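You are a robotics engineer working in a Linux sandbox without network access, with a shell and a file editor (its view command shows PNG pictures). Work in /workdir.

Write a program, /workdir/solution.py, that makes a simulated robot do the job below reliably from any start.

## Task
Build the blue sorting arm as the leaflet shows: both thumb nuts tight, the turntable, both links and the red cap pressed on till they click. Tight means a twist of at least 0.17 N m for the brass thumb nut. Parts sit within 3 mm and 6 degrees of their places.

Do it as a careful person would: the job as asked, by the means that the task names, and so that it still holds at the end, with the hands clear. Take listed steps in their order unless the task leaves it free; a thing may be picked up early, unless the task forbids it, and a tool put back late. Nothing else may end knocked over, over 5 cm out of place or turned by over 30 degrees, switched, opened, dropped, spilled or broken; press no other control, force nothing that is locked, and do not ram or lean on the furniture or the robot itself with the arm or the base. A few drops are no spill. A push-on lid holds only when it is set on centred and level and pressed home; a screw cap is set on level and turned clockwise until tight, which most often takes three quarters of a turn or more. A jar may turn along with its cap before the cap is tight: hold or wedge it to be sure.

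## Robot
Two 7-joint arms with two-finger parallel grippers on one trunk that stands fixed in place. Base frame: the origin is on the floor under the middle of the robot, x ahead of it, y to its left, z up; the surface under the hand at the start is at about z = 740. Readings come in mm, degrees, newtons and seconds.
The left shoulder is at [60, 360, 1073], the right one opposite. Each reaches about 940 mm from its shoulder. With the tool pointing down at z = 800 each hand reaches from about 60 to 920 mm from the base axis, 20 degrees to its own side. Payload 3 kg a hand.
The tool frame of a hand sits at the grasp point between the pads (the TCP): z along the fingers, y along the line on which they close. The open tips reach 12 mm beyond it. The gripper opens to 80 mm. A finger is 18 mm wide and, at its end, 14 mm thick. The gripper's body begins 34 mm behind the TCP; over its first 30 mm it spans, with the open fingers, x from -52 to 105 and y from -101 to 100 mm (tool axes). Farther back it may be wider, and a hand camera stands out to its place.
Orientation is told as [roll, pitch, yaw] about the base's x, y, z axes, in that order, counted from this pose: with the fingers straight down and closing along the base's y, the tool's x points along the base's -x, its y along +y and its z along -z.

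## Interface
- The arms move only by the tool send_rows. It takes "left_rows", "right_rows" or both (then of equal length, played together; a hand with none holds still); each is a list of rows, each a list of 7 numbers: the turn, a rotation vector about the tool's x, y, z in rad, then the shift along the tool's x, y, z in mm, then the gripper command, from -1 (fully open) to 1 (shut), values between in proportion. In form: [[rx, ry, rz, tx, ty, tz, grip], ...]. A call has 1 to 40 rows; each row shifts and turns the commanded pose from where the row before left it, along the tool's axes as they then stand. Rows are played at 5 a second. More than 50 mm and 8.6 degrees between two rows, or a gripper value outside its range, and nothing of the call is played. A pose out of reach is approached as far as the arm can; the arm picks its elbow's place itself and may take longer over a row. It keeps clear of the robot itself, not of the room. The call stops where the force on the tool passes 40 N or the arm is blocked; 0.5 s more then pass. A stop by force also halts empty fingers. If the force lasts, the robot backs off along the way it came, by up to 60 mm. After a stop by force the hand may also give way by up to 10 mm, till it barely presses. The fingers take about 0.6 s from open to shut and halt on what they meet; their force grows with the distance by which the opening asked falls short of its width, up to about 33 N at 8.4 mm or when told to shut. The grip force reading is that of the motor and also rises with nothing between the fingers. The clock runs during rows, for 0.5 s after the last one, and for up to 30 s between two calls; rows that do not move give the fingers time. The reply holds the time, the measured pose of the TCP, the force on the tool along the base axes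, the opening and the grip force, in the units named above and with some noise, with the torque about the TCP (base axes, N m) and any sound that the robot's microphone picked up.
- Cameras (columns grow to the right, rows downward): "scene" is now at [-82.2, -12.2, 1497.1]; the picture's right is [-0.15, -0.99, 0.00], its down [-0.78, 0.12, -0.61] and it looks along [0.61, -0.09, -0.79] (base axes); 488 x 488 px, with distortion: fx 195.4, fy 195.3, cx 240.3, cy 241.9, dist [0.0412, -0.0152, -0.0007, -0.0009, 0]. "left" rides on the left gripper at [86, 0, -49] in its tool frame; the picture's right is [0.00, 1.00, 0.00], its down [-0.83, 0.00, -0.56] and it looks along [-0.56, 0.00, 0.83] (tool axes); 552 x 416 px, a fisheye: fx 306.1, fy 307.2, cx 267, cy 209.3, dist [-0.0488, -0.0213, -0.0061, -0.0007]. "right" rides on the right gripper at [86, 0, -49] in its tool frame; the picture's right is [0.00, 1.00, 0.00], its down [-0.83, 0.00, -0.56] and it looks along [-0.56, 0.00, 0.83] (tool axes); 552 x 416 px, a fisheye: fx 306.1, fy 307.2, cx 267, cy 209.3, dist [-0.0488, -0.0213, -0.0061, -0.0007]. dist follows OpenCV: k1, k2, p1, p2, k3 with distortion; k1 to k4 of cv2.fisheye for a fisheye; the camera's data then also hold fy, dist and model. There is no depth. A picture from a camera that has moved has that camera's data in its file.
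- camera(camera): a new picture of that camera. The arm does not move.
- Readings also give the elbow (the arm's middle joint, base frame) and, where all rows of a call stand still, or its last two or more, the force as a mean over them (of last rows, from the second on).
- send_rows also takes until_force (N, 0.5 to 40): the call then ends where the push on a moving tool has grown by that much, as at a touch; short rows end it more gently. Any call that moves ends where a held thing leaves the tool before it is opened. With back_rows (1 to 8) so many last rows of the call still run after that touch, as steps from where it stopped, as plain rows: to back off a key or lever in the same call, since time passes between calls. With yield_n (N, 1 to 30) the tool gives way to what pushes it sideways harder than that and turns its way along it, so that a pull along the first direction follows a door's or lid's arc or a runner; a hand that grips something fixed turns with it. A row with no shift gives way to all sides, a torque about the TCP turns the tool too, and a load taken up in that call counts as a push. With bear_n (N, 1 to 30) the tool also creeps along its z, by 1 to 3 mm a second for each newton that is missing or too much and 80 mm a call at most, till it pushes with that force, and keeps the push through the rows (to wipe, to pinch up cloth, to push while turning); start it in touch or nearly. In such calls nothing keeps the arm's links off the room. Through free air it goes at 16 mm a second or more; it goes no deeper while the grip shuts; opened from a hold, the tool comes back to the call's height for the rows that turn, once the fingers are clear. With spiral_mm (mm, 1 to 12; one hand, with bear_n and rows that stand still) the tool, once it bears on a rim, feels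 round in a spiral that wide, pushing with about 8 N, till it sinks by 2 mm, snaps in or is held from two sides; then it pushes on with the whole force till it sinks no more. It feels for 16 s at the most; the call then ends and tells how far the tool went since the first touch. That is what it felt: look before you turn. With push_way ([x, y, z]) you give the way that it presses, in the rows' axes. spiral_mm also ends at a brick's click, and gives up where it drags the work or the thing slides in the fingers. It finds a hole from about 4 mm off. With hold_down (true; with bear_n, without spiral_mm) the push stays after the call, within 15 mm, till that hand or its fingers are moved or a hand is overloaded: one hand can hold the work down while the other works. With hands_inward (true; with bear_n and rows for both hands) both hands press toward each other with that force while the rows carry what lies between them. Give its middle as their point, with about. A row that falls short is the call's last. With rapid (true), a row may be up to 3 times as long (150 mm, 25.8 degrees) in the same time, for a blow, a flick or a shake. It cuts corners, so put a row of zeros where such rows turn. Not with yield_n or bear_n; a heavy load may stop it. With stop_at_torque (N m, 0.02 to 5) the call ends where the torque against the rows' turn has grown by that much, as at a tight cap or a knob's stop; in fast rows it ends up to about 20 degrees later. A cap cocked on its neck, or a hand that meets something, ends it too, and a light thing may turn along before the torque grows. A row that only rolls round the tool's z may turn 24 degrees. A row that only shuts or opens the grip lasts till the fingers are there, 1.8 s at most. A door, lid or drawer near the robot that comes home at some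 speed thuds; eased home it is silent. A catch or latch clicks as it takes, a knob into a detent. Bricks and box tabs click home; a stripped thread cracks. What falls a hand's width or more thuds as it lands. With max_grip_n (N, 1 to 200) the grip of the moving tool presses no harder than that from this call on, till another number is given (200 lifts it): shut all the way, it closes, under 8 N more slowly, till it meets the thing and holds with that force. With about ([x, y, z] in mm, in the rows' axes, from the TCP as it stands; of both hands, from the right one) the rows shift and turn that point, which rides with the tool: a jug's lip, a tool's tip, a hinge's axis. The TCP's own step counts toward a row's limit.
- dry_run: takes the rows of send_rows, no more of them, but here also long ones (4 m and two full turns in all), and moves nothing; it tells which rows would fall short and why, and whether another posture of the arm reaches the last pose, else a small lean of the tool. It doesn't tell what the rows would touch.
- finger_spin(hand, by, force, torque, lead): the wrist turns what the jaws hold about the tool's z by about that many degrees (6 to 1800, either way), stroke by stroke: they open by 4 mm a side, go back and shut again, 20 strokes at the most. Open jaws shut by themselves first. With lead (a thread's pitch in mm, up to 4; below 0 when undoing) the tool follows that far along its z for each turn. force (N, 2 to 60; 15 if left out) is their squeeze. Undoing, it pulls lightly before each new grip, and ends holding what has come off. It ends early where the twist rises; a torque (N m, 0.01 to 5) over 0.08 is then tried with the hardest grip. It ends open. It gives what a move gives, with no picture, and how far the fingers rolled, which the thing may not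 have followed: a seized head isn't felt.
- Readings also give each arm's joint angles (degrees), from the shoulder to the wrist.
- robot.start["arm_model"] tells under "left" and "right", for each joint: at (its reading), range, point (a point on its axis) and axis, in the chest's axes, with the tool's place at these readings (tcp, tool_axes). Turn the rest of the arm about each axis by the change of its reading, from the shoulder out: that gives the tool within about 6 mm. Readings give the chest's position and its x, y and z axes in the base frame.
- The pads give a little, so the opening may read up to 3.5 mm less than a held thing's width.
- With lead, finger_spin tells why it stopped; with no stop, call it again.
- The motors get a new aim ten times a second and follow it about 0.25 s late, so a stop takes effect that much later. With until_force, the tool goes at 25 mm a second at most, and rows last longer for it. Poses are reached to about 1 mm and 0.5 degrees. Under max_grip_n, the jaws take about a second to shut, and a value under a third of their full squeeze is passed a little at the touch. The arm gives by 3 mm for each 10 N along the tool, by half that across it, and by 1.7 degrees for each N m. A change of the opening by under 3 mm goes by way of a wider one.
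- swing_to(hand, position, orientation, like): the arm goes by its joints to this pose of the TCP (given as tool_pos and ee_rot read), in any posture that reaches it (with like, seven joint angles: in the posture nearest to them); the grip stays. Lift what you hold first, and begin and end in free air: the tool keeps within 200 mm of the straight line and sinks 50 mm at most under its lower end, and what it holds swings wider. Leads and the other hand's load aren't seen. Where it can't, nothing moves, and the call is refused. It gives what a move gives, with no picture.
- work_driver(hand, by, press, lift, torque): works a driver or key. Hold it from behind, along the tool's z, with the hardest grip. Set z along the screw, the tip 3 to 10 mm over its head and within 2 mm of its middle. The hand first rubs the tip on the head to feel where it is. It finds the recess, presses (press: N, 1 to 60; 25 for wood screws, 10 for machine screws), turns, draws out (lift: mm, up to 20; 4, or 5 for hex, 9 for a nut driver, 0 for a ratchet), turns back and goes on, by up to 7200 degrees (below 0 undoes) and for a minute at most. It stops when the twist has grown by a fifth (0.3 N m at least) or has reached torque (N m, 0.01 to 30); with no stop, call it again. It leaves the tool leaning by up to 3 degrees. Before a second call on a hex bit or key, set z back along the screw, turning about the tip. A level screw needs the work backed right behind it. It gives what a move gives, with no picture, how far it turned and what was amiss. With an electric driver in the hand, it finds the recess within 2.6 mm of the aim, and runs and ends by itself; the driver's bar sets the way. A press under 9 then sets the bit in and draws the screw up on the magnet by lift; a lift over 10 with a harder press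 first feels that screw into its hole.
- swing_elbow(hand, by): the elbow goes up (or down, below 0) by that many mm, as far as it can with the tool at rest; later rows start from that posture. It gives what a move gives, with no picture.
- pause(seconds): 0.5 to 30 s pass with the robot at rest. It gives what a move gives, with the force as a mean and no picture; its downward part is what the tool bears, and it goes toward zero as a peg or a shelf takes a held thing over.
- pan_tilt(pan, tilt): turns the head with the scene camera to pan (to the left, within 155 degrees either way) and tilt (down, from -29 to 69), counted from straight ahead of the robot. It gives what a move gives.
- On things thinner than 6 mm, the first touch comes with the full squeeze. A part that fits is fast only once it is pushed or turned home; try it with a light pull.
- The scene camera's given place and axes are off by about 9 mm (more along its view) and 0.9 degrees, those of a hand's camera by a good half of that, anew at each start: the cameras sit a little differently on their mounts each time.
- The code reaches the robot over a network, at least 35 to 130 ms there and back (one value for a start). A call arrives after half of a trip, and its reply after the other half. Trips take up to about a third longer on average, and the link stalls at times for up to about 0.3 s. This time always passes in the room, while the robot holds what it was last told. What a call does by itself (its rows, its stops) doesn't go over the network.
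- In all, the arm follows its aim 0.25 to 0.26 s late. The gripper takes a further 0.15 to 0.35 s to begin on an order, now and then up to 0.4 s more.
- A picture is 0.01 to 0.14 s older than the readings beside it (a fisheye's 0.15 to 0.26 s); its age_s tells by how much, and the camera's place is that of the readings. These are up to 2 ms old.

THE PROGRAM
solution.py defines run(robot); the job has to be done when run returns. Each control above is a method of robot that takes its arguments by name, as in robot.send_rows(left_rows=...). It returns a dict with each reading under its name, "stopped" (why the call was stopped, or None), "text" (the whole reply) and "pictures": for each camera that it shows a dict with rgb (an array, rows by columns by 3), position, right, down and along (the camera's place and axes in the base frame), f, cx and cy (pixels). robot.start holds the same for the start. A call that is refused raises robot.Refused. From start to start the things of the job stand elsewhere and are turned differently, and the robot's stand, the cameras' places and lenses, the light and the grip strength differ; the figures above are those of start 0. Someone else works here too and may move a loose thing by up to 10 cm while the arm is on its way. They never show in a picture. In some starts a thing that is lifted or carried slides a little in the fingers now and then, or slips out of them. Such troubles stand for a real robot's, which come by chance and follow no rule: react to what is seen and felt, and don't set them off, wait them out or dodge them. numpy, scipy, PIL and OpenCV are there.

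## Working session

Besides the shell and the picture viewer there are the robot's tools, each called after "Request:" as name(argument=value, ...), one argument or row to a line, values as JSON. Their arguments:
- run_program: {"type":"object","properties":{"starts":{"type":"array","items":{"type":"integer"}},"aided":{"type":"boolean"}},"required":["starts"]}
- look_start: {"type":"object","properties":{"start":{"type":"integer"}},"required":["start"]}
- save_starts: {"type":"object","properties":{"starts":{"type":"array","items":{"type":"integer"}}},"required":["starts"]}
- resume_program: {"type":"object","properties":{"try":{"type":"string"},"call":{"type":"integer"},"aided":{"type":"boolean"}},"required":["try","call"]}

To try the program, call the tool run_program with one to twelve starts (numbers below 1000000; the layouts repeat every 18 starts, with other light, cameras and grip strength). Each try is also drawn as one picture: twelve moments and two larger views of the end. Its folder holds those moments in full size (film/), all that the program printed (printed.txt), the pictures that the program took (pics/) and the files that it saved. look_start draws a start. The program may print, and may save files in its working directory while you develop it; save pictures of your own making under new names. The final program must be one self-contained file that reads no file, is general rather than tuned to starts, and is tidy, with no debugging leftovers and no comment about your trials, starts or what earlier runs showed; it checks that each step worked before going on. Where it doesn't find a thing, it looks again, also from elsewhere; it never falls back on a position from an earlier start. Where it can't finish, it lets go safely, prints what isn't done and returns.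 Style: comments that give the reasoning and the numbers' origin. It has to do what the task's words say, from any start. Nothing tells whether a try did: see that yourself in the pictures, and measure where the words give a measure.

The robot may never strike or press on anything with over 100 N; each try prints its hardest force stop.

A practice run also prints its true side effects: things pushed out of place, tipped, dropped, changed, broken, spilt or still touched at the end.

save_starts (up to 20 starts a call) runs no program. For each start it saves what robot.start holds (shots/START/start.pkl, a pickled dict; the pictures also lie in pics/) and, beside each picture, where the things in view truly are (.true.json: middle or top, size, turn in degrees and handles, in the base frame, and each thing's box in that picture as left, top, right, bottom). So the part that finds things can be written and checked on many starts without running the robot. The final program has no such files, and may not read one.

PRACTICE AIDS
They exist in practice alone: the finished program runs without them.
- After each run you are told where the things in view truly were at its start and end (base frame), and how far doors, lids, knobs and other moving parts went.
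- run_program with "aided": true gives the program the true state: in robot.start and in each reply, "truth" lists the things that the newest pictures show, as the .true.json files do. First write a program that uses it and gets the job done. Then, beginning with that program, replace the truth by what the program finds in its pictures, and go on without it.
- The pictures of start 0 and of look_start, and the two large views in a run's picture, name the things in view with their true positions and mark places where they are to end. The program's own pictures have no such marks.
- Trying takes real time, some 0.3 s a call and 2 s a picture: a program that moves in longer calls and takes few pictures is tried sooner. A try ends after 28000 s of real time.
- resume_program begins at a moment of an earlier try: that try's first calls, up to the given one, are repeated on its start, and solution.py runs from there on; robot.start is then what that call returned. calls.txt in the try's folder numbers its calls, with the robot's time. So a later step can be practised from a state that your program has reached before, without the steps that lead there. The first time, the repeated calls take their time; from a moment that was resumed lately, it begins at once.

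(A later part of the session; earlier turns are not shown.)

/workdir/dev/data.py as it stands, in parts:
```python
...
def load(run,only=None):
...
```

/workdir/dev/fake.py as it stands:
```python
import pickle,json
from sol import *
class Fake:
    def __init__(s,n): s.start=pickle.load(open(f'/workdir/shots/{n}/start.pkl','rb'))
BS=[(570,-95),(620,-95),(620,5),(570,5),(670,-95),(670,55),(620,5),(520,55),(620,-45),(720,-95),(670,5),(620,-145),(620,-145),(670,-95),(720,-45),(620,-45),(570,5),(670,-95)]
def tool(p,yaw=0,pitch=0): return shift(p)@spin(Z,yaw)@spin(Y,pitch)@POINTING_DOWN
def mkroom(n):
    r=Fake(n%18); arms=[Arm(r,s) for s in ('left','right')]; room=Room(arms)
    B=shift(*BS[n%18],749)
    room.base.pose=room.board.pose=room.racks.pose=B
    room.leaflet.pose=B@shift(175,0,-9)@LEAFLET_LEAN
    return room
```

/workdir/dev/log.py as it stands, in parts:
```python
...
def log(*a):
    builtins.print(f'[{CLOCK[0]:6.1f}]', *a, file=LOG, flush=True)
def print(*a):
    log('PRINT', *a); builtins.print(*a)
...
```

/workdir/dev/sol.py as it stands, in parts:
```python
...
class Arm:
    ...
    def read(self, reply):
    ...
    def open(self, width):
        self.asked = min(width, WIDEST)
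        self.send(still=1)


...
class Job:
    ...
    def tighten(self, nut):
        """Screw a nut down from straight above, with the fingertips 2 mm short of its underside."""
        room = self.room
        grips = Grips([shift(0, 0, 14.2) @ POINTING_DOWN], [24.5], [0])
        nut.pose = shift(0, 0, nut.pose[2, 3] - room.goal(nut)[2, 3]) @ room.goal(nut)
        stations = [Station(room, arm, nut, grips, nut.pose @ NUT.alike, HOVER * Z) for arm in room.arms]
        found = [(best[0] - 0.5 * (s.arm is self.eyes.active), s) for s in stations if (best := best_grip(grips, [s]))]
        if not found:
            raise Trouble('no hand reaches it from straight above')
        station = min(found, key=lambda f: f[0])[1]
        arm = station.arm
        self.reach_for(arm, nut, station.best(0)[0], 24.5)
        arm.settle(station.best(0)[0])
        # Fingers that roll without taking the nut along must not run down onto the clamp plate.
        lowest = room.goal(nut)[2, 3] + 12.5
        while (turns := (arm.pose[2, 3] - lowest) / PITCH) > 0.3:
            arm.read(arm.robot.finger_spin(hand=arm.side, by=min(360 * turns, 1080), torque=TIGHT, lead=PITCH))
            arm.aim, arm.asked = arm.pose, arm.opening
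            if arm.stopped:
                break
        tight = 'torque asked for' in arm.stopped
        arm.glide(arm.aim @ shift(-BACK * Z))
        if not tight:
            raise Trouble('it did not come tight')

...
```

View /workdir/runs/019_start19/film.png

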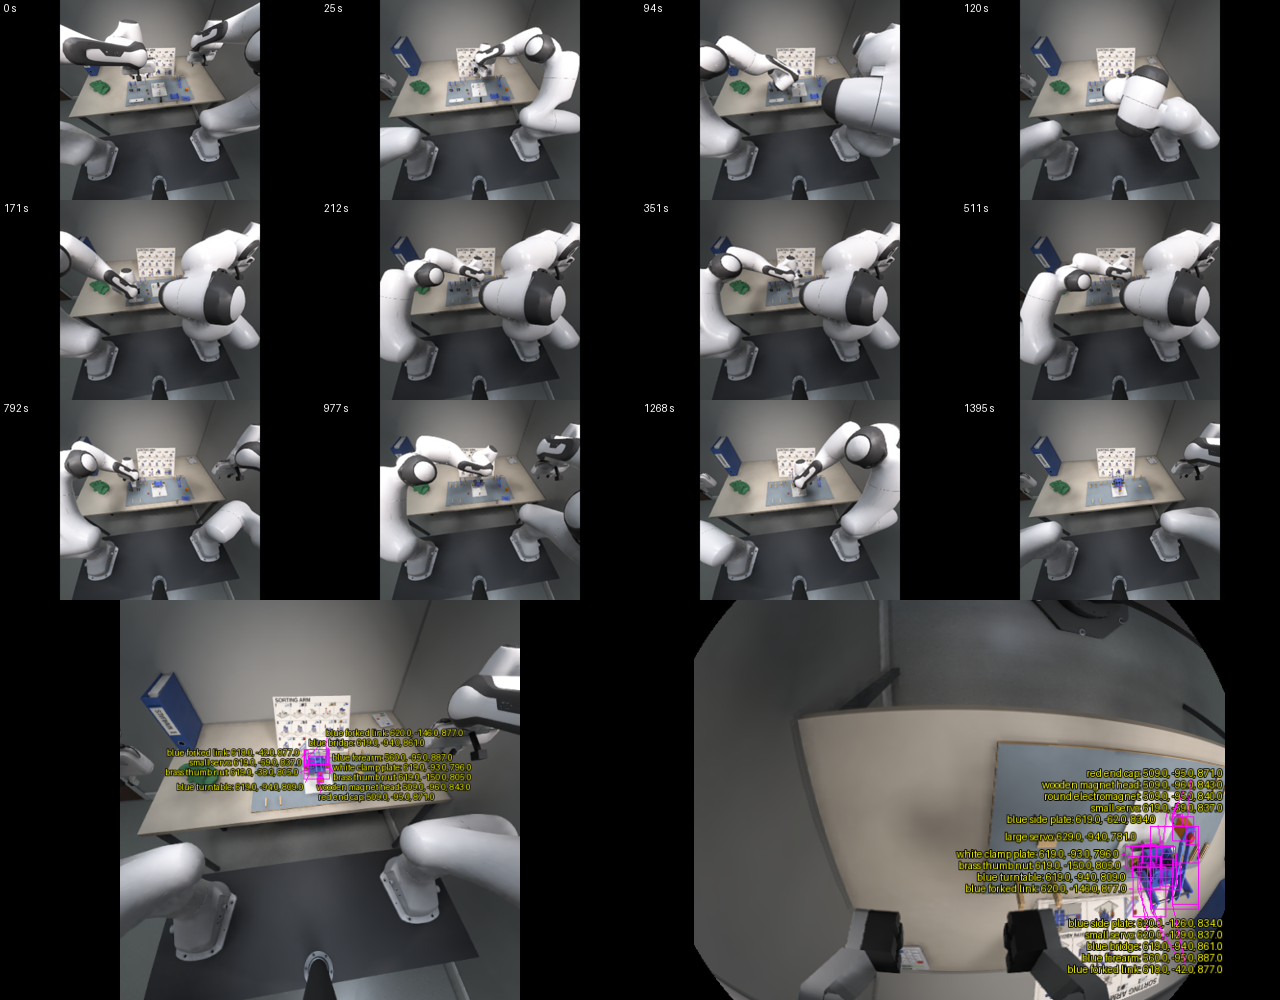

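```bash
cd /workdir && cut -c1-170 runs/019_start19/log.txt | sed 's/  */ /g' | tail -22; grep -c lag runs/019_start19/log.txt; cat > dev/brief.py <<'P'
"""short report of a batch: python3 dev/brief.py 020"""
import sys,glob,re
for d in sorted(glob.glob(f'/workdir/runs/{sys.argv[1]}_*'),key=lambda d:int(d.split('start')[1])):
    L=open(d+'/log.txt').read().splitlines(); n=int(d.split('start')[1])
    snaps=sum('HEARD snap' in l for l in L); tq=sum('torque asked' in l for l in L)
    print(f'--- {n} (layout {n%18}) snaps {snaps} tight {tq} spirals {sum("spiral_mm" in l for l in L)} unseated {sum("seated False" in l for l in L)} lag {sum(" lag " in l for l in L)}',re.sub(' +',' ',L[-1]))
    last=None
    for l in L:
        if 'PRINT' in l or 'Error' in l or ('HEARD' in l and 'snap' not in l) or 'find [' in l:
            t=re.sub(' +',' ',l).replace('PRINT ','').replace('array','')[:150]
            if t.split(']',1)[-1]!=last: print('   ',t)
            last=t.split(']',1)[-1]
P
```

```text
[1302.2] seat at [509.1 -95.7 857.6 0.2 -0.2 0.6] tilt 0
[1308.1] #649 {'until_force': 3} [575.4 -94.6 893.1] F [-0.9 -0.6 0.6] o 27.6 stopped in row 10 (right hand): touch 
[1309.5] #650 {'bear_n': 6} [576.2 -94.5 892.6] F [-0.3 -1.5 5. ] o 27.6 
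[1309.5] seated True [ 1.1 0.4 0.7 -0.3 -0.5 -0. ]
[1322.1] verify v108 True 0.76 [-1. -0.8 0.4 -2. -0.1 -0.4] err [-1.3 -0.2 0.5] tilt 2/0 yaw -0/1 base [619.2 -94.2 0.4]
[1322.1] == red cap
[1330.9] measure v110 red cap True 0.55 [542.3 20.7 748.4 -0. 0.9 128.4] err [ 0.3 -0.3 -1.3] tilt 1/0 yaw 128/-72
[1330.9] take left w 16.0 tcp [-0. -0. 18.5] tilt 1 yaw -82
[1356.0] taken o 15.1 miss [-0.3 -0. 0.3 0. 0. -0. ]
[1360.8] hold v112 0.64 change [-0.6 0. -0.1 0. -0.9 0. ] err [ 1.2 -0.3 -1.8] tilt 1/1 yaw -180/9
[1360.8] seat at [ 508.7 -94.4 862.1 -0.2 0.2 -179.6] tilt 0
[1365.7] #686 {'until_force': 3} [507.5 -94.9 888.6] F [ 0.5 -0.2 0.6] o 15.1 stopped in row 5 (left hand): touch 
[1367.1] #687 {'bear_n': 6} [507.5 -94.9 888.1] F [0.1 0.2 5.8] o 15.1 
[1370.8] #688 {'bear_n': 6, 'spiral_mm': 3} [509.3 -95.2 882.4] F [-0.6 -0.1 1.2] o 15.1 stopped in row 4 (left hand): it sank and bears again, or is held from 
[1372.0] #689 {'until_force': 3} [509.4 -95.3 882.5] F [ 0.7 -1.2 1.1] o 15.1 stopped in row 3 (left hand): touch 
[1373.4] #690 {'bear_n': 6} [509.8 -95.7 882.2] F [-0.7 0.1 6.6] o 15.1 
[1374.8] #691 {'bear_n': 8} [509.7 -95.5 882.1] F [-0.2 -0.1 7.6] o 15.1 
[1376.2] #692 {'bear_n': 13} [510.2 -96.4 881.1] F [-0.2 2. 12.2] o 15.1 HEARD snap 
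[1376.2] seated True click [-2.3 2. 0.2 0.1 0.5 -0.1]
[1388.5] verify v114 True 0.93 [-0.2 0.1 1.3 0.2 0.7 -0. ] err [-0.7 -0.2 -1.3] tilt 1/0 yaw 0/9 base [618.8 -94.1 0.4]
[1395.3] PRINT The sorting arm is built.
[1395.3] end, cpu 93 pictures 115
0
```

Request:
run_program(
  starts=[18,21,22,23,24,25,27,28,32,33,34,35],
  aided=true,
)

```text
start 18: the program ran to its end; ended at 1666 s after 887 calls; force stops 0; side effects: none; picture: runs/020_start18/film.png
truly, at the start (base frame, mm): large servo middle [349.0, -84.0, 764.0], turned -28.0 degrees; white clamp plate middle [415.0, 140.0, 759.0], turned -90.0 degrees; blue side plate middle [630.0, 205.0, 778.0], turned -90.0 degrees; small servo middle [550.0, 198.0, 763.0], turned -180.0 degrees; blue side plate middle [630.0, 150.0, 778.0], turned -90.0 degrees; small servo middle [550.0, 117.0, 763.0], turned 0.0 degrees; blue bridge middle [400.0, -414.0, 757.0], turned 109.0 degrees; round electromagnet middle [609.0, -260.0, 780.0], turned -106.0 degrees; wooden magnet head middle [504.0, -244.0, 764.0], turned -39.0 degrees; blue forearm middle [522.0, -361.0, 761.0], turned 87.0 degrees; brass thumb nut middle [548.0, 287.0, 747.0], turned 15.0 degrees; brass thumb nut middle [410.0, -122.0, 756.0], turned 180.0 degrees; blue turntable middle [390.0, -296.0, 759.0], turned -8.0 degrees; blue forked link middle [645.0, 90.0, 791.0], turned -180.0 degrees; blue forked link middle [645.0, 40.0, 791.0], turned 0.0 degrees; red end cap middle [664.0, -156.0, 756.0], turned 36.0 degrees
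truly, at the end (base frame, mm): large servo middle [580.0, -95.0, 781.0], turned -90.0 degrees; white clamp plate middle [570.0, -94.0, 796.0], turned -90.0 degrees; blue side plate middle [570.0, -62.0, 834.0], turned -90.0 degrees; small servo middle [570.0, -60.0, 837.0], turned 179.0 degrees; blue side plate middle [570.0, -127.0, 834.0], turned -90.0 degrees; small servo middle [570.0, -129.0, 837.0], turned 1.0 degrees; blue bridge middle [570.0, -94.0, 861.0], turned 90.0 degrees; round electromagnet middle [459.0, -95.0, 840.0], turned -106.0 degrees; wooden magnet head middle [459.0, -94.0, 843.0], turned 0.0 degrees; blue forearm middle [510.0, -94.0, 887.0], turned -89.0 degrees; brass thumb nut middle [570.0, -150.0, 805.0], turned -44.0 degrees; brass thumb nut middle [569.0, -38.0, 805.0], turned 90.0 degrees; blue turntable middle [570.0, -95.0, 809.0], turned 90.0 degrees; blue forked link middle [569.0, -42.0, 877.0], turned 179.0 degrees; blue forked link middle [570.0, -146.0, 878.0], turned 1.0 degrees; red end cap middle [459.0, -95.0, 871.0], turned -115.0 degrees
left thumb nut: the right hand has no clear way there
right link: it does not go in
electromagnet: the right hand has no clear way there
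The sorting arm is built.

start 21: the program ran to its end; ended at 1371 s after 610 calls; force stops 1, the hardest at 40 N; side effects: none; picture: runs/020_start21/film.png
truly, at the start (base frame, mm): large servo middle [559.0, -119.0, 773.0], turned 139.0 degrees; white clamp plate middle [415.0, 240.0, 759.0], turned -90.0 degrees; blue side plate middle [630.0, 305.0, 778.0], turned -90.0 degrees; small servo middle [550.0, 298.0, 763.0], turned -180.0 degrees; blue side plate middle [630.0, 250.0, 778.0], turned -90.0 degrees; small servo middle [550.0, 217.0, 763.0], turned 0.0 degrees; blue bridge middle [406.0, -244.0, 757.0], turned -179.0 degrees; round electromagnet middle [332.0, -293.0, 772.0], turned -52.0 degrees; wooden magnet head middle [333.0, 107.0, 753.0], turned -1.0 degrees; blue forearm middle [601.0, -230.0, 786.0], turned -90.0 degrees; brass thumb nut middle [410.0, 8.0, 756.0], turned 164.0 degrees; brass thumb nut middle [547.0, 157.0, 756.0], turned 172.0 degrees; blue turntable middle [419.0, -157.0, 759.0], turned 91.0 degrees; blue forked link middle [645.0, 190.0, 791.0], turned -180.0 degrees; blue forked link middle [645.0, 140.0, 791.0], turned 0.0 degrees; red end cap middle [339.0, -37.0, 747.0], turned -168.0 degrees
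truly, at the end (base frame, mm): large servo middle [579.0, 8.0, 781.0], turned -90.0 degrees; white clamp plate middle [569.0, 8.0, 796.0], turned -89.0 degrees; blue side plate middle [568.0, 40.0, 834.0], turned -89.0 degrees; small servo middle [568.0, 43.0, 837.0], turned -179.0 degrees; blue side plate middle [569.0, -24.0, 834.0], turned -89.0 degrees; small servo middle [642.0, 163.0, 765.0], turned -4.0 degrees; blue bridge middle [569.0, 7.0, 861.0], turned -89.0 degrees; round electromagnet middle [332.0, -293.0, 772.0], turned -52.0 degrees; wooden magnet head middle [333.0, 107.0, 753.0], turned -1.0 degrees; blue forearm middle [601.0, -229.0, 786.0], turned -90.0 degrees; brass thumb nut middle [569.0, -49.0, 805.0], turned 99.0 degrees; brass thumb nut middle [569.0, 63.0, 805.0], turned 91.0 degrees; blue turntable middle [569.0, 8.0, 809.0], turned 91.0 degrees; blue forked link middle [645.0, 191.0, 791.0], turned -180.0 degrees; blue forked link middle [386.0, -516.0, 743.0], turned -1.0 degrees; red end cap middle [339.0, -37.0, 747.0], turned -168.0 degrees
right link: it does not sit in its place
right link: it does not go in
right link: it is not to be seen
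right link: it is not to be seen
right link: there is no grip on it
right link: there is no grip on it
right link: there is no grip on it
right link: there is no grip on it
Not done: right link, left link, electromagnet, wooden head, forearm, red cap

start 22: the program ran to its end; ended at 2235 s after 983 calls; force stops 0; side effects: none; picture: runs/020_start22/film.png
truly, at the start (base frame, mm): large servo middle [541.0, 15.0, 773.0], turned -66.0 degrees; white clamp plate middle [515.0, 140.0, 759.0], turned -90.0 degrees; blue side plate middle [730.0, 205.0, 778.0], turned -90.0 degrees; small servo middle [650.0, 198.0, 763.0], turned -180.0 degrees; blue side plate middle [730.0, 150.0, 778.0], turned -90.0 degrees; small servo middle [650.0, 118.0, 763.0], turned 0.0 degrees; blue bridge middle [472.0, -439.0, 757.0], turned 80.0 degrees; round electromagnet middle [678.0, 35.0, 780.0], turned -64.0 degrees; wooden magnet head middle [660.0, -220.0, 764.0], turned -90.0 degrees; blue forearm middle [669.0, -441.0, 761.0], turned -162.0 degrees; brass thumb nut middle [456.0, 136.0, 747.0], turned -84.0 degrees; brass thumb nut middle [462.0, -70.0, 751.0], turned 46.0 degrees; blue turntable middle [534.0, -278.0, 759.0], turned 165.0 degrees; blue forked link middle [745.0, 90.0, 791.0], turned -180.0 degrees; blue forked link middle [745.0, 40.0, 791.0], turned 0.0 degrees; red end cap middle [611.0, 32.0, 756.0], turned 65.0 degrees
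truly, at the end (base frame, mm): large servo middle [679.0, -88.0, 781.0], turned -90.0 degrees; white clamp plate middle [669.0, -88.0, 796.0], turned -89.0 degrees; blue side plate middle [669.0, -56.0, 834.0], turned -90.0 degrees; small servo middle [669.0, -53.0, 837.0], turned -180.0 degrees; blue side plate middle [669.0, -120.0, 834.0], turned -90.0 degrees; small servo middle [542.0, -269.0, 761.0], turned -119.0 degrees; blue bridge middle [669.0, -88.0, 861.0], turned -90.0 degrees; round electromagnet middle [678.0, 39.0, 780.0], turned -64.0 degrees; wooden magnet head middle [661.0, -216.0, 764.0], turned -90.0 degrees; blue forearm middle [669.0, -440.0, 760.0], turned -163.0 degrees; brass thumb nut middle [669.0, -33.0, 805.0], turned 171.0 degrees; brass thumb nut middle [670.0, -145.0, 805.0], turned 94.0 degrees; blue turntable middle [669.0, -88.0, 809.0], turned -90.0 degrees; blue forked link middle [745.0, 94.0, 791.0], turned -180.0 degrees; blue forked link middle [508.0, -296.0, 759.0], turned 60.0 degrees; red end cap middle [611.0, 36.0, 756.0], turned 65.0 degrees
right thumb nut: the fingers met something on their way to it
right side plate: it does not sit in its place
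bridge: the right hand was stopped on its way (stopped in row 23 (right hand): the arm was blocked; the commanded pose is now the measured one)
right link: it does not sit in its place
right link: it does not go in
solution.py:2045: UserWarning: Gimbal lock detected. Setting third angle to zero since it is not possible to uniquely determine all angles.
  if before: before(self, *a, **k)
right link: it does not go in
right link: it does not go in
right link: it does not go in
Not done: right link, left link, electromagnet, wooden head, forearm, red cap

start 23: the program ran to its end; ended at 31 s after 27 calls; force stops 0; side effects: none; picture: runs/020_start23/film.png
truly, at the start (base frame, mm): large servo middle [432.0, 178.0, 750.0], turned -4.0 degrees; white clamp plate middle [515.0, 290.0, 759.0], turned -90.0 degrees; blue side plate middle [730.0, 355.0, 778.0], turned -90.0 degrees; small servo middle [650.0, 348.0, 763.0], turned -180.0 degrees; blue side plate middle [730.0, 300.0, 778.0], turned -90.0 degrees; small servo middle [650.0, 268.0, 763.0], turned 0.0 degrees; blue bridge middle [472.0, -218.0, 757.0], turned 132.0 degrees; round electromagnet middle [607.0, -278.0, 780.0], turned -2.0 degrees; wooden magnet head middle [576.0, -198.0, 764.0], turned 134.0 degrees; blue forearm middle [701.0, -180.0, 786.0], turned -90.0 degrees; brass thumb nut middle [671.0, 183.0, 756.0], turned -160.0 degrees; brass thumb nut middle [733.0, 411.0, 747.0], turned 114.0 degrees; blue turntable middle [520.0, -90.0, 759.0], turned -90.0 degrees; blue forked link middle [745.0, 240.0, 791.0], turned -180.0 degrees; blue forked link middle [745.0, 190.0, 791.0], turned 0.0 degrees; red end cap middle [572.0, -249.0, 756.0], turned -68.0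 degrees
truly, at the end (base frame, mm): large servo middle [432.0, 178.0, 750.0], turned -4.0 degrees; white clamp plate middle [515.0, 290.0, 759.0], turned -90.0 degrees; blue side plate middle [730.0, 355.0, 778.0], turned -90.0 degrees; small servo middle [650.0, 348.0, 763.0], turned -180.0 degrees; blue side plate middle [730.0, 300.0, 778.0], turned -90.0 degrees; small servo middle [650.0, 268.0, 763.0], turned 0.0 degrees; blue bridge middle [472.0, -218.0, 757.0], turned 132.0 degrees; round electromagnet middle [607.0, -278.0, 780.0], turned -2.0 degrees; wooden magnet head middle [576.0, -198.0, 764.0], turned 134.0 degrees; blue forearm middle [701.0, -180.0, 786.0], turned -90.0 degrees; brass thumb nut middle [671.0, 183.0, 756.0], turned -160.0 degrees; brass thumb nut middle [733.0, 411.0, 747.0], turned 114.0 degrees; blue turntable middle [520.0, -90.0, 759.0], turned -90.0 degrees; blue forked link middle [745.0, 240.0, 791.0], turned -180.0 degrees; blue forked link middle [745.0, 190.0, 791.0], turned 0.0 degrees; red end cap middle [572.0, -249.0, 756.0], turned -68.0 degrees
the right hand was stopped on its way (stopped in row 11 (right hand): the arm was blocked; the commanded pose is now the measured one)
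while clearing up: the right hand was stopped on its way (stopped in row 2 (right hand): the arm was blocked (forearm on something outside); the commanded pose is now the measured one)
Not done: large servo, clamp plate, left thumb nut, right thumb nut, turntable, right side plate, left side plate, right small servo, left small servo, bridge, right link, left link, electromagnet, wooden head, forearm, red cap

start 24: the program ran to its end; ended at 2206 s after 896 calls; force stops 0; side effects: none; picture: runs/020_start24/film.png
truly, at the start (base frame, mm): large servo middle [399.0, 9.0, 764.0], turned 26.0 degrees; white clamp plate middle [465.0, 240.0, 759.0], turned -90.0 degrees; blue side plate middle [680.0, 305.0, 778.0], turned -90.0 degrees; small servo middle [600.0, 298.0, 763.0], turned -180.0 degrees; blue side plate middle [680.0, 250.0, 778.0], turned -90.0 degrees; small servo middle [600.0, 217.0, 763.0], turned 0.0 degrees; blue bridge middle [508.0, -315.0, 757.0], turned 14.0 degrees; round electromagnet middle [388.0, -72.0, 772.0], turned 29.0 degrees; wooden magnet head middle [486.0, 130.0, 764.0], turned -131.0 degrees; blue forearm middle [641.0, -330.0, 761.0], turned 8.0 degrees; brass thumb nut middle [572.0, 158.0, 756.0], turned -19.0 degrees; brass thumb nut middle [546.0, 391.0, 747.0], turned 55.0 degrees; blue turntable middle [490.0, -159.0, 759.0], turned -95.0 degrees; blue forked link middle [695.0, 190.0, 791.0], turned -180.0 degrees; blue forked link middle [695.0, 140.0, 791.0], turned 0.0 degrees; red end cap middle [710.0, 46.0, 756.0], turned 165.0 degrees
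truly, at the end (base frame, mm): large servo middle [629.0, 4.0, 781.0], turned -90.0 degrees; white clamp plate middle [619.0, 5.0, 796.0], turned -90.0 degrees; blue side plate middle [621.0, 4.0, 821.0], turned 67.0 degrees; small servo middle [491.0, -172.0, 763.0], turned 149.0 degrees; blue side plate middle [620.0, -29.0, 834.0], turned -89.0 degrees; small servo middle [620.0, -32.0, 837.0], turned -1.0 degrees; blue bridge middle [508.0, -315.0, 757.0], turned 14.0 degrees; round electromagnet middle [388.0, -72.0, 772.0], turned 29.0 degrees; wooden magnet head middle [486.0, 130.0, 764.0], turned -131.0 degrees; blue forearm middle [641.0, -330.0, 761.0], turned 8.0 degrees; brass thumb nut middle [619.0, 60.0, 805.0], turned -37.0 degrees; brass thumb nut middle [620.0, -52.0, 805.0], turned -17.0 degrees; blue turntable middle [619.0, 4.0, 809.0], turned -89.0 degrees; blue forked link middle [695.0, 190.0, 791.0], turned -180.0 degrees; blue forked link middle [695.0, 140.0, 791.0], turned 0.0 degrees; red end cap middle [710.0, 46.0, 756.0], turned 165.0 degrees
left small servo: it does not go in
left small servo: it does not go in
left small servo: it does not go in
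left small servo: it does not go in
left small servo: it does not go in
left small servo: it does not go in
left small servo: it does not go in
left small servo: it does not go in
Not done: left small servo, bridge, right link, left link, electromagnet, wooden head, forearm, red cap

start 25: the program ran to its end; ended at 31 s after 25 calls; force stops 1, the hardest at 40 N; side effects: none; picture: runs/020_start25/film.png
truly, at the start (base frame, mm): large servo middle [454.0, 436.0, 750.0], turned 32.0 degrees; white clamp plate middle [365.0, 290.0, 759.0], turned -90.0 degrees; blue side plate middle [580.0, 355.0, 778.0], turned -90.0 degrees; small servo middle [500.0, 348.0, 763.0], turned 180.0 degrees; blue side plate middle [580.0, 300.0, 778.0], turned -90.0 degrees; small servo middle [500.0, 267.0, 763.0], turned 0.0 degrees; blue bridge middle [394.0, -258.0, 757.0], turned -96.0 degrees; round electromagnet middle [646.0, -110.0, 780.0], turned 135.0 degrees; wooden magnet head middle [326.0, 165.0, 764.0], turned -76.0 degrees; blue forearm middle [551.0, -180.0, 786.0], turned -90.0 degrees; brass thumb nut middle [309.0, 315.0, 749.0], turned -6.0 degrees; brass thumb nut middle [307.0, 101.0, 752.0], turned -88.0 degrees; blue turntable middle [324.0, -164.0, 759.0], turned -175.0 degrees; blue forked link middle [595.0, 240.0, 791.0], turned 180.0 degrees; blue forked link middle [595.0, 190.0, 791.0], turned 0.0 degrees; red end cap middle [307.0, -246.0, 747.0], turned 61.0 degrees
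truly, at the end (base frame, mm): large servo middle [454.0, 436.0, 750.0], turned 32.0 degrees; white clamp plate middle [365.0, 290.0, 759.0], turned -90.0 degrees; blue side plate middle [580.0, 355.0, 778.0], turned -90.0 degrees; small servo middle [500.0, 348.0, 763.0], turned 180.0 degrees; blue side plate middle [580.0, 300.0, 778.0], turned -90.0 degrees; small servo middle [500.0, 267.0, 763.0], turned 0.0 degrees; blue bridge middle [394.0, -258.0, 757.0], turned -96.0 degrees; round electromagnet middle [646.0, -110.0, 780.0], turned 135.0 degrees; wooden magnet head middle [326.0, 165.0, 764.0], turned -76.0 degrees; blue forearm middle [551.0, -180.0, 786.0], turned -90.0 degrees; brass thumb nut middle [309.0, 315.0, 749.0], turned -6.0 degrees; brass thumb nut middle [307.0, 101.0, 752.0], turned -88.0 degrees; blue turntable middle [324.0, -164.0, 759.0], turned -175.0 degrees; blue forked link middle [595.0, 240.0, 791.0], turned 180.0 degrees; blue forked link middle [595.0, 190.0, 791.0], turned 0.0 degrees; red end cap middle [307.0, -246.0, 747.0], turned 61.0 degrees
the right hand was stopped on its way (stopped in row 31 (right hand): the force on the tool passed its limit at 40 N (the readings are from after the stop); the commanded pose is now the measured one)
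Not done: large servo, clamp plate, left thumb nut, right thumb nut, turntable, right side plate, left side plate, right small servo, left small servo, bridge, right link, left link, electromagnet, wooden head, forearm, red cap

start 27: the program ran to its end; ended at 1351 s after 631 calls; force stops 0; side effects: none; picture: runs/020_start27/film.png
truly, at the start (base frame, mm): large servo middle [616.0, 40.0, 773.0], turned -114.0 degrees; white clamp plate middle [565.0, 140.0, 759.0], turned -90.0 degrees; blue side plate middle [780.0, 205.0, 778.0], turned -90.0 degrees; small servo middle [700.0, 198.0, 763.0], turned 180.0 degrees; blue side plate middle [780.0, 150.0, 778.0], turned -90.0 degrees; small servo middle [700.0, 117.0, 763.0], turned 0.0 degrees; blue bridge middle [611.0, -364.0, 757.0], turned -115.0 degrees; round electromagnet middle [555.0, -129.0, 780.0], turned 30.0 degrees; wooden magnet head middle [493.0, -114.0, 755.0], turned 87.0 degrees; blue forearm middle [751.0, -330.0, 786.0], turned -90.0 degrees; brass thumb nut middle [584.0, 288.0, 747.0], turned 101.0 degrees; brass thumb nut middle [512.0, 2.0, 751.0], turned -108.0 degrees; blue turntable middle [544.0, -236.0, 759.0], turned -172.0 degrees; blue forked link middle [795.0, 90.0, 791.0], turned 180.0 degrees; blue forked link middle [795.0, 40.0, 791.0], turned 0.0 degrees; red end cap middle [557.0, -90.0, 756.0], turned 44.0 degrees
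truly, at the end (base frame, mm): large servo middle [730.0, -95.0, 781.0], turned -91.0 degrees; white clamp plate middle [720.0, -95.0, 796.0], turned -90.0 degrees; blue side plate middle [720.0, -63.0, 834.0], turned -91.0 degrees; small servo middle [720.0, -60.0, 837.0], turned 179.0 degrees; blue side plate middle [719.0, -127.0, 834.0], turned -91.0 degrees; small servo middle [719.0, -130.0, 837.0], turned -1.0 degrees; blue bridge middle [720.0, -95.0, 861.0], turned -91.0 degrees; round electromagnet middle [609.0, -94.0, 840.0], turned 30.0 degrees; wooden magnet head middle [609.0, -94.0, 843.0], turned 179.0 degrees; blue forearm middle [661.0, -94.0, 887.0], turned -90.0 degrees; brass thumb nut middle [719.0, -151.0, 805.0], turned 64.0 degrees; brass thumb nut middle [720.0, -39.0, 805.0], turned -66.0 degrees; blue turntable middle [720.0, -95.0, 809.0], turned -91.0 degrees; blue forked link middle [720.0, -42.0, 877.0], turned 179.0 degrees; blue forked link middle [719.0, -147.0, 877.0], turned -1.0 degrees; red end cap middle [609.0, -94.0, 871.0], turned 42.0 degrees
The sorting arm is built.

start 28: the program ran to its end; ended at 30 s after 27 calls; force stops 0; side effects: none; picture: runs/020_start28/film.png
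truly, at the start (base frame, mm): large servo middle [667.0, -113.0, 773.0], turned 42.0 degrees; white clamp plate middle [515.0, 240.0, 759.0], turned -90.0 degrees; blue side plate middle [730.0, 305.0, 778.0], turned -90.0 degrees; small servo middle [650.0, 298.0, 763.0], turned -180.0 degrees; blue side plate middle [730.0, 250.0, 778.0], turned -90.0 degrees; small servo middle [650.0, 218.0, 763.0], turned 0.0 degrees; blue bridge middle [503.0, -260.0, 757.0], turned 28.0 degrees; round electromagnet middle [459.0, -339.0, 772.0], turned -81.0 degrees; wooden magnet head middle [452.0, -166.0, 759.0], turned -126.0 degrees; blue forearm middle [701.0, -230.0, 786.0], turned -90.0 degrees; brass thumb nut middle [461.0, 160.0, 749.0], turned 145.0 degrees; brass thumb nut middle [574.0, 412.0, 747.0], turned -28.0 degrees; blue turntable middle [520.0, -140.0, 759.0], turned -90.0 degrees; blue forked link middle [745.0, 190.0, 791.0], turned -180.0 degrees; blue forked link middle [745.0, 140.0, 791.0], turned 0.0 degrees; red end cap middle [823.0, -173.0, 747.0], turned 60.0 degrees
truly, at the end (base frame, mm): large servo middle [667.0, -113.0, 773.0], turned 42.0 degrees; white clamp plate middle [515.0, 240.0, 759.0], turned -90.0 degrees; blue side plate middle [730.0, 305.0, 778.0], turned -90.0 degrees; small servo middle [650.0, 298.0, 763.0], turned -180.0 degrees; blue side plate middle [730.0, 250.0, 778.0], turned -90.0 degrees; small servo middle [650.0, 218.0, 763.0], turned 0.0 degrees; blue bridge middle [503.0, -260.0, 757.0], turned 28.0 degrees; round electromagnet middle [459.0, -339.0, 772.0], turned -81.0 degrees; wooden magnet head middle [452.0, -166.0, 759.0], turned -126.0 degrees; blue forearm middle [701.0, -230.0, 786.0],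 turned -90.0 degrees; brass thumb nut middle [461.0, 160.0, 749.0], turned 145.0 degrees; brass thumb nut middle [574.0, 412.0, 747.0], turned -28.0 degrees; blue turntable middle [520.0, -140.0, 759.0], turned -90.0 degrees; blue forked link middle [745.0, 190.0, 791.0], turned -180.0 degrees; blue forked link middle [745.0, 140.0, 791.0], turned 0.0 degrees; red end cap middle [823.0, -173.0, 747.0], turned 60.0 degrees
the right hand was stopped on its way (stopped in row 15 (right hand): the arm was blocked; the commanded pose is now the measured one)
while clearing up: the right hand was stopped on its way (stopped in row 2 (right hand): the arm was blocked (forearm on something outside); the commanded pose is now the measured one)
Not done: large servo, clamp plate, left thumb nut, right thumb nut, turntable, right side plate, left side plate, right small servo, left small servo, bridge, right link, left link, electromagnet, wooden head, forearm, red cap

start 32: the program ran to its end; ended at 1594 s after 782 calls; force stops 0; side effects: none; picture: runs/020_start32/film.png
truly, at the start (base frame, mm): large servo middle [488.0, 227.0, 764.0], turned 174.0 degrees; white clamp plate middle [565.0, 190.0, 759.0], turned -90.0 degrees; blue side plate middle [780.0, 255.0, 778.0], turned -90.0 degrees; small servo middle [700.0, 248.0, 763.0], turned -180.0 degrees; blue side plate middle [780.0, 200.0, 778.0], turned -90.0 degrees; small servo middle [700.0, 167.0, 763.0], turned 0.0 degrees; blue bridge middle [624.0, -369.0, 757.0], turned 18.0 degrees; round electromagnet middle [599.0, 75.0, 780.0], turned -63.0 degrees; wooden magnet head middle [495.0, -350.0, 755.0], turned 33.0 degrees; blue forearm middle [768.0, -380.0, 761.0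], turned -97.0 degrees; brass thumb nut middle [878.0, 201.0, 747.0], turned -125.0 degrees; brass thumb nut middle [496.0, 165.0, 747.0], turned 160.0 degrees; blue turntable middle [526.0, -146.0, 759.0], turned 125.0 degrees; blue forked link middle [795.0, 140.0, 791.0], turned 180.0 degrees; blue forked link middle [795.0, 90.0, 791.0], turned 0.0 degrees; red end cap middle [639.0, -264.0, 756.0], turned -93.0 degrees
truly, at the end (base frame, mm): large servo middle [729.0, -45.0, 781.0], turned -91.0 degrees; white clamp plate middle [720.0, -45.0, 796.0], turned -90.0 degrees; blue side plate middle [719.0, -12.0, 834.0], turned -90.0 degrees; small servo middle [719.0, -10.0, 837.0], turned 180.0 degrees; blue side plate middle [720.0, -77.0, 834.0], turned -89.0 degrees; small servo middle [720.0, -80.0, 837.0], turned 1.0 degrees; blue bridge middle [720.0, -45.0, 861.0], turned 91.0 degrees; round electromagnet middle [610.0, -44.0, 840.0], turned -73.0 degrees; wooden magnet head middle [610.0, -44.0, 843.0], turned 90.0 degrees; blue forearm middle [662.0, -44.0, 887.0], turned -89.0 degrees; brass thumb nut middle [719.0, -101.0, 805.0], turned -152.0 degrees; brass thumb nut middle [720.0, 11.0, 805.0], turned 87.0 degrees; blue turntable middle [719.0, -45.0, 809.0], turned 91.0 degrees; blue forked link middle [720.0, 8.0, 877.0], turned 180.0 degrees; blue forked link middle [721.0, -97.0, 877.0], turned 1.0 degrees; red end cap middle [610.0, -44.0, 871.0], turned -158.0 degrees
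right thumb nut: the right hand was stopped on its way (stopped in row 3 (right hand): the arm was blocked; the commanded pose is now the measured one)
right thumb nut: the right hand was stopped on its way (stopped in row 2 (right hand): the arm was blocked; the commanded pose is now the measured one)
right thumb nut: the right hand was stopped on its way (stopped in row 2 (right hand): the arm was blocked (forearm on something outside); the commanded pose is now the measured one)
right thumb nut: the right hand was stopped on its way (stopped in row 2 (right hand): the arm was blocked (forearm on something outside); the commanded pose is now the measured one)
left link: it has moved since it was measured
electromagnet: it does not go in
The sorting arm is built.

start 33: the program ran to its end; ended at 650 s after 378 calls; force stops 0; side effects: none; picture: runs/020_start33/film.png
truly, at the start (base frame, mm): large servo middle [478.0, 76.0, 773.0], turned -14.0 degrees; white clamp plate middle [465.0, 190.0, 759.0], turned -90.0 degrees; blue side plate middle [680.0, 255.0, 778.0], turned -90.0 degrees; small servo middle [600.0, 248.0, 763.0], turned 180.0 degrees; blue side plate middle [680.0, 200.0, 778.0], turned -90.0 degrees; small servo middle [600.0, 167.0, 763.0], turned 0.0 degrees; blue bridge middle [418.0, -372.0, 757.0], turned 52.0 degrees; round electromagnet middle [455.0, -5.0, 780.0], turned 73.0 degrees; wooden magnet head middle [505.0, -403.0, 755.0], turned 97.0 degrees; blue forearm middle [651.0, -280.0, 786.0], turned -90.0 degrees; brass thumb nut middle [412.0, -1.0, 751.0], turned 154.0 degrees; brass thumb nut middle [447.0, -107.0, 756.0], turned -114.0 degrees; blue turntable middle [431.0, -186.0, 759.0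], turned 28.0 degrees; blue forked link middle [695.0, 140.0, 791.0], turned 180.0 degrees; blue forked link middle [695.0, 90.0, 791.0], turned 0.0 degrees; red end cap middle [544.0, -227.0, 756.0], turned 6.0 degrees
truly, at the end (base frame, mm): large servo middle [630.0, -45.0, 781.0], turned -90.0 degrees; white clamp plate middle [585.0, -46.0, 759.0], turned -87.0 degrees; blue side plate middle [680.0, 258.0, 778.0], turned -90.0 degrees; small servo middle [600.0, 248.0, 763.0], turned 180.0 degrees; blue side plate middle [680.0, 197.0, 778.0], turned -90.0 degrees; small servo middle [600.0, 167.0, 763.0], turned 0.0 degrees; blue bridge middle [418.0, -372.0, 757.0], turned 51.0 degrees; round electromagnet middle [455.0, -5.0, 780.0], turned 73.0 degrees; wooden magnet head middle [505.0, -403.0, 755.0], turned 97.0 degrees; blue forearm middle [651.0, -280.0, 786.0], turned -90.0 degrees; brass thumb nut middle [412.0, -1.0, 751.0], turned 154.0 degrees; brass thumb nut middle [447.0, -107.0, 756.0], turned -114.0 degrees; blue turntable middle [431.0, -186.0, 759.0], turned 27.0 degrees; blue forked link middle [695.0, 140.0, 791.0], turned 180.0 degrees; blue forked link middle [695.0, 90.0, 791.0], turned 0.0 degrees; red end cap middle [544.0, -227.0, 756.0], turned 6.0 degrees
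large servo: it slipped out of the fingers
large servo: it is not to be seen
large servo: it is not to be seen
large servo: it is not to be seen
large servo: the left hand was stopped on its way (stopped in row 6 (left hand): the held thing left the tool; the commanded pose is now the measured one)
clamp plate: it slipped out of the fingers
clamp plate: there is no grip on it
clamp plate: there is no grip on it
clamp plate: there is no grip on it
clamp plate: there is no grip on it
clamp plate: there is no grip on it
clamp plate: there is no grip on it
clamp plate: there is no grip on it
Not done: clamp plate, left thumb nut, right thumb nut, turntable, right side plate, left side plate, right small servo, left small servo, bridge, right link, left link, electromagnet, wooden head, forearm, red cap

start 34: the program ran to its end; ended at 264 s after 166 calls; force stops 0; side effects: none; picture: runs/020_start34/film.png
truly, at the start (base frame, mm): large servo middle [433.0, 391.0, 764.0], turned 27.0 degrees; white clamp plate middle [415.0, 240.0, 759.0], turned -90.0 degrees; blue side plate middle [630.0, 305.0, 778.0], turned -90.0 degrees; small servo middle [550.0, 298.0, 763.0], turned -180.0 degrees; blue side plate middle [630.0, 250.0, 778.0], turned -90.0 degrees; small servo middle [550.0, 217.0, 763.0], turned 0.0 degrees; blue bridge middle [469.0, -334.0, 757.0], turned -9.0 degrees; round electromagnet middle [355.0, 16.0, 772.0], turned -112.0 degrees; wooden magnet head middle [574.0, -136.0, 764.0], turned 96.0 degrees; blue forearm middle [601.0, -230.0, 786.0], turned -90.0 degrees; brass thumb nut middle [556.0, 353.0, 751.0], turned 163.0 degrees; brass thumb nut middle [487.0, 163.0, 756.0], turned 26.0 degrees; blue turntable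 middle [376.0, -137.0, 759.0], turned -93.0 degrees; blue forked link middle [645.0, 190.0, 791.0], turned -180.0 degrees; blue forked link middle [645.0, 140.0, 791.0], turned 0.0 degrees; red end cap middle [357.0, 142.0, 748.0], turned -85.0 degrees
truly, at the end (base frame, mm): large servo middle [580.0, 5.0, 781.0], turned -90.0 degrees; white clamp plate middle [570.0, 5.0, 796.0], turned -90.0 degrees; blue side plate middle [630.0, 305.0, 778.0], turned -90.0 degrees; small servo middle [550.0, 298.0, 763.0], turned -180.0 degrees; blue side plate middle [630.0, 250.0, 778.0], turned -90.0 degrees; small servo middle [550.0, 217.0, 763.0], turned 0.0 degrees; blue bridge middle [469.0, -334.0, 757.0], turned -9.0 degrees; round electromagnet middle [355.0, 16.0, 772.0], turned -112.0 degrees; wooden magnet head middle [574.0, -136.0, 764.0], turned 96.0 degrees; blue forearm middle [601.0, -230.0, 786.0], turned -90.0 degrees; brass thumb nut middle [556.0, 353.0, 751.0], turned 164.0 degrees; brass thumb nut middle [487.0, 163.0, 756.0], turned 26.0 degrees; blue turntable middle [376.0, -137.0, 759.0], turned -93.0 degrees; blue forked link middle [645.0, 190.0, 791.0], turned -180.0 degrees; blue forked link middle [645.0, 140.0, 791.0], turned 0.0 degrees; red end cap middle [357.0, 142.0, 748.0], turned -85.0 degrees
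left thumb nut: the right hand was stopped on its way (stopped in row 17 (right hand): the arm was blocked; the commanded pose is now the measured one)
left thumb nut: the right hand was stopped on its way (stopped in row 2 (right hand): the arm was blocked (forearm on something outside); the commanded pose is now the measured one)
left thumb nut: the right hand was stopped on its way (stopped in row 2 (right hand): the arm was blocked; the commanded pose is now the measured one)
left thumb nut: the right hand was stopped on its way (stopped in row 3 (right hand): the arm was blocked; the commanded pose is now the measured one)
left thumb nut: the right hand was stopped on its way (stopped in row 3 (right hand): the arm was blocked (forearm on something outside); the commanded pose is now the measured one)
left thumb nut: the right hand was stopped on its way (stopped in row 3 (right hand): the arm was blocked; the commanded pose is now the measured one)
left thumb nut: the right hand was stopped on its way (stopped in row 2 (right hand): the arm was blocked (forearm on something outside); the commanded pose is now the measured one)
left thumb nut: the right hand was stopped on its way (stopped in row 3 (right hand): the arm was blocked; the commanded pose is now the measured one)
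while clearing up: the right hand was stopped on its way (stopped in row 2 (right hand): the arm was blocked; the commanded pose is now the measured one)
Not done: left thumb nut, right thumb nut, turntable, right side plate, left side plate, right small servo, left small servo, bridge, right link, left link, electromagnet, wooden head, forearm, red cap

start 35: the program ran to its end; ended at 1172 s after 384 calls; force stops 0; side effects: none; picture: runs/020_start35/film.png
truly, at the start (base frame, mm): large servo middle [449.0, 174.0, 764.0], turned -162.0 degrees; white clamp plate middle [515.0, 140.0, 759.0], turned -90.0 degrees; blue side plate middle [730.0, 205.0, 778.0], turned -90.0 degrees; small servo middle [650.0, 198.0, 763.0], turned -180.0 degrees; blue side plate middle [730.0, 150.0, 778.0], turned -90.0 degrees; small servo middle [650.0, 118.0, 763.0], turned 0.0 degrees; blue bridge middle [572.0, -399.0, 757.0], turned 107.0 degrees; round electromagnet middle [498.0, -429.0, 780.0], turned 85.0 degrees; wooden magnet head middle [584.0, 16.0, 764.0], turned 3.0 degrees; blue forearm middle [701.0, -330.0, 786.0], turned -90.0 degrees; brass thumb nut middle [447.0, -91.0, 747.0], turned 142.0 degrees; brass thumb nut middle [511.0, -87.0, 756.0], turned -20.0 degrees; blue turntable middle [464.0, -243.0, 758.0], turned -89.0 degrees; blue forked link middle [745.0, 90.0, 791.0], turned -180.0 degrees; blue forked link middle [745.0, 40.0, 791.0], turned 0.0 degrees; red end cap middle [725.0, -220.0, 756.0], turned -90.0 degrees
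truly, at the end (base frame, mm): large servo middle [674.0, -74.0, 781.0], turned -85.0 degrees; white clamp plate middle [663.0, -75.0, 796.0], turned -85.0 degrees; blue side plate middle [730.0, 205.0, 778.0], turned -90.0 degrees; small servo middle [650.0, 198.0, 763.0], turned -180.0 degrees; blue side plate middle [730.0, 150.0, 778.0], turned -90.0 degrees; small servo middle [650.0, 117.0, 763.0], turned 0.0 degrees; blue bridge middle [572.0, -399.0, 757.0], turned 107.0 degrees; round electromagnet middle [498.0, -429.0, 780.0], turned 85.0 degrees; wooden magnet head middle [584.0, 16.0, 764.0], turned 3.0 degrees; blue forearm middle [701.0, -329.0, 786.0], turned -90.0 degrees; brass thumb nut middle [447.0, -91.0, 747.0], turned 142.0 degrees; brass thumb nut middle [659.0, -19.0, 805.0], turned 19.0 degrees; blue turntable middle [463.0, -243.0, 757.0], turned -90.0 degrees; blue forked link middle [745.0, 90.0, 791.0], turned -180.0 degrees; blue forked link middle [745.0, 40.0, 791.0], turned 0.0 degrees; red end cap middle [725.0, -220.0, 756.0], turned -90.0 degrees
left thumb nut: it is tight, but not down on the clamp plate
left thumb nut: it is caught on something
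left thumb nut: it is not to be seen
left thumb nut: it is caught on something
left thumb nut: it is caught on something
left thumb nut: it is caught on something
left thumb nut: it is caught on something
left thumb nut: it is caught on something
Not done: left thumb nut, right thumb nut, turntable, right side plate, left side plate, right small servo, left small servo, bridge, right link, left link, electromagnet, wooden head, forearm, red cap
```

```bash
cd /workdir
for n in 23 25 28 34; do echo "== $n"; grep -h "lag\|blocked\|passed its" runs/020_start$n/log.txt | sed 's/  */ /g' | cut -c1-150 | head -4; done; python3 - <<'P'
import pickle
s=pickle.load(open('/workdir/shots/5/start.pkl','rb'))
for side in ('left','right'): print(side,s['arm_model'][side]['range'],s[side+'_joint angles'])
P
tail -8 runs/020_start23/calls.txt
```

```text
== 23
[ 28.7] #25 {} [ 455.9 -282.1 990.8] F [ 0.5 -0.4 0.7] o 80.1 stopped in row 11 (right hand): the arm was blocked 
[ 28.7] lag right 18 [258.2 43.3] [-139. 30. 142. 163. -0. 24. -31.]
[ 28.7] PRINT the right hand was stopped on its way (stopped in row 11 (right hand): the arm was blocked; the commanded pose is now the measured one)
[ 30.9] #27 {} [ 447.8 -301.1 997.5] F [-0.4 0.6 -1.1] o 80.1 stopped in row 2 (right hand): the arm was blocked (forearm on somethi 
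== 25
[ 30.7] #25 {} [ 353.2 -490.9 1076.1] F [0.8 0.5 0.4] o 80.0 stopped in row 31 (right hand): the force on the tool passed its limit 
[ 30.7] lag right 32 [10.4 3.3] [-57. -48. 29. 155. 22. 72. -47.]
[ 30.7] PRINT the right hand was stopped on its way (stopped in row 31 (right hand): the force on the tool passed its limit at 40 N (the readings are 
== 28
[ 27.6] #25 {} [ 377.4 -450.1 1056.7] F [-0.3 -0.4 -0.1] o 79.9 stopped in row 15 (right hand): the arm was blocked 
[ 27.6] lag right 17 [61.5 13.2] [-151. 58. 135. 158. -34. 68. 1.]
[ 27.6] PRINT the right hand was stopped on its way (stopped in row 15 (right hand): the arm was blocked; the commanded pose is now the measured one)
[ 29.6] #27 {} [ 372.5 -456.1 1058.7] F [0.2 0. 0.4] o 79.9 stopped in row 2 (right hand): the arm was blocked (forearm on somethi 
== 34
[ 251.9] #150 {} [ 422.8 -332. 1032.8] F [-0.6 0. -0.4] o 44.5 stopped in row 17 (right hand): the arm was blocked 
[ 251.9] lag right 23 [189.1 47.5] [-128. 43. 135. 153. -33. 64. -17.]
[ 251.9] PRINT left thumb nut: the right hand was stopped on its way (stopped in row 17 (right hand): the arm was blocked; the commanded pose is now t
[ 252.8] #152 {} [ 421.6 -334.1 1033.2] F [-0.4 0. -0.1] o 44.5 stopped in row 2 (right hand): the arm was blocked (forearm on somethi 
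left [[-164.0, 164.0], [-99.0, 99.0], [-164.0, 164.0], [6.0, 174.0], [-164.0, 164.0], [-33.0, 179.0], [-209.0, 119.0]] [4.9, -2.3, 7.3, 121.8, 0.3, 60.5, 12.0]
right [[-164.0, 164.0], [-99.0, 99.0], [-164.0, 164.0], [6.0, 174.0], [-164.0, 164.0], [-33.0, 179.0], [-209.0, 119.0]] [5.0, 8.5, 5.0, 118.5, -0.9, 53.0, 10.5]
20 21.7 s camera
21 21.9 s dry_run
22 24.8 s send_rows
23 24.9 s camera
24 25.0 s dry_run
25 28.7 s send_rows
26 28.8 s dry_run
27 30.9 s send_rows
```

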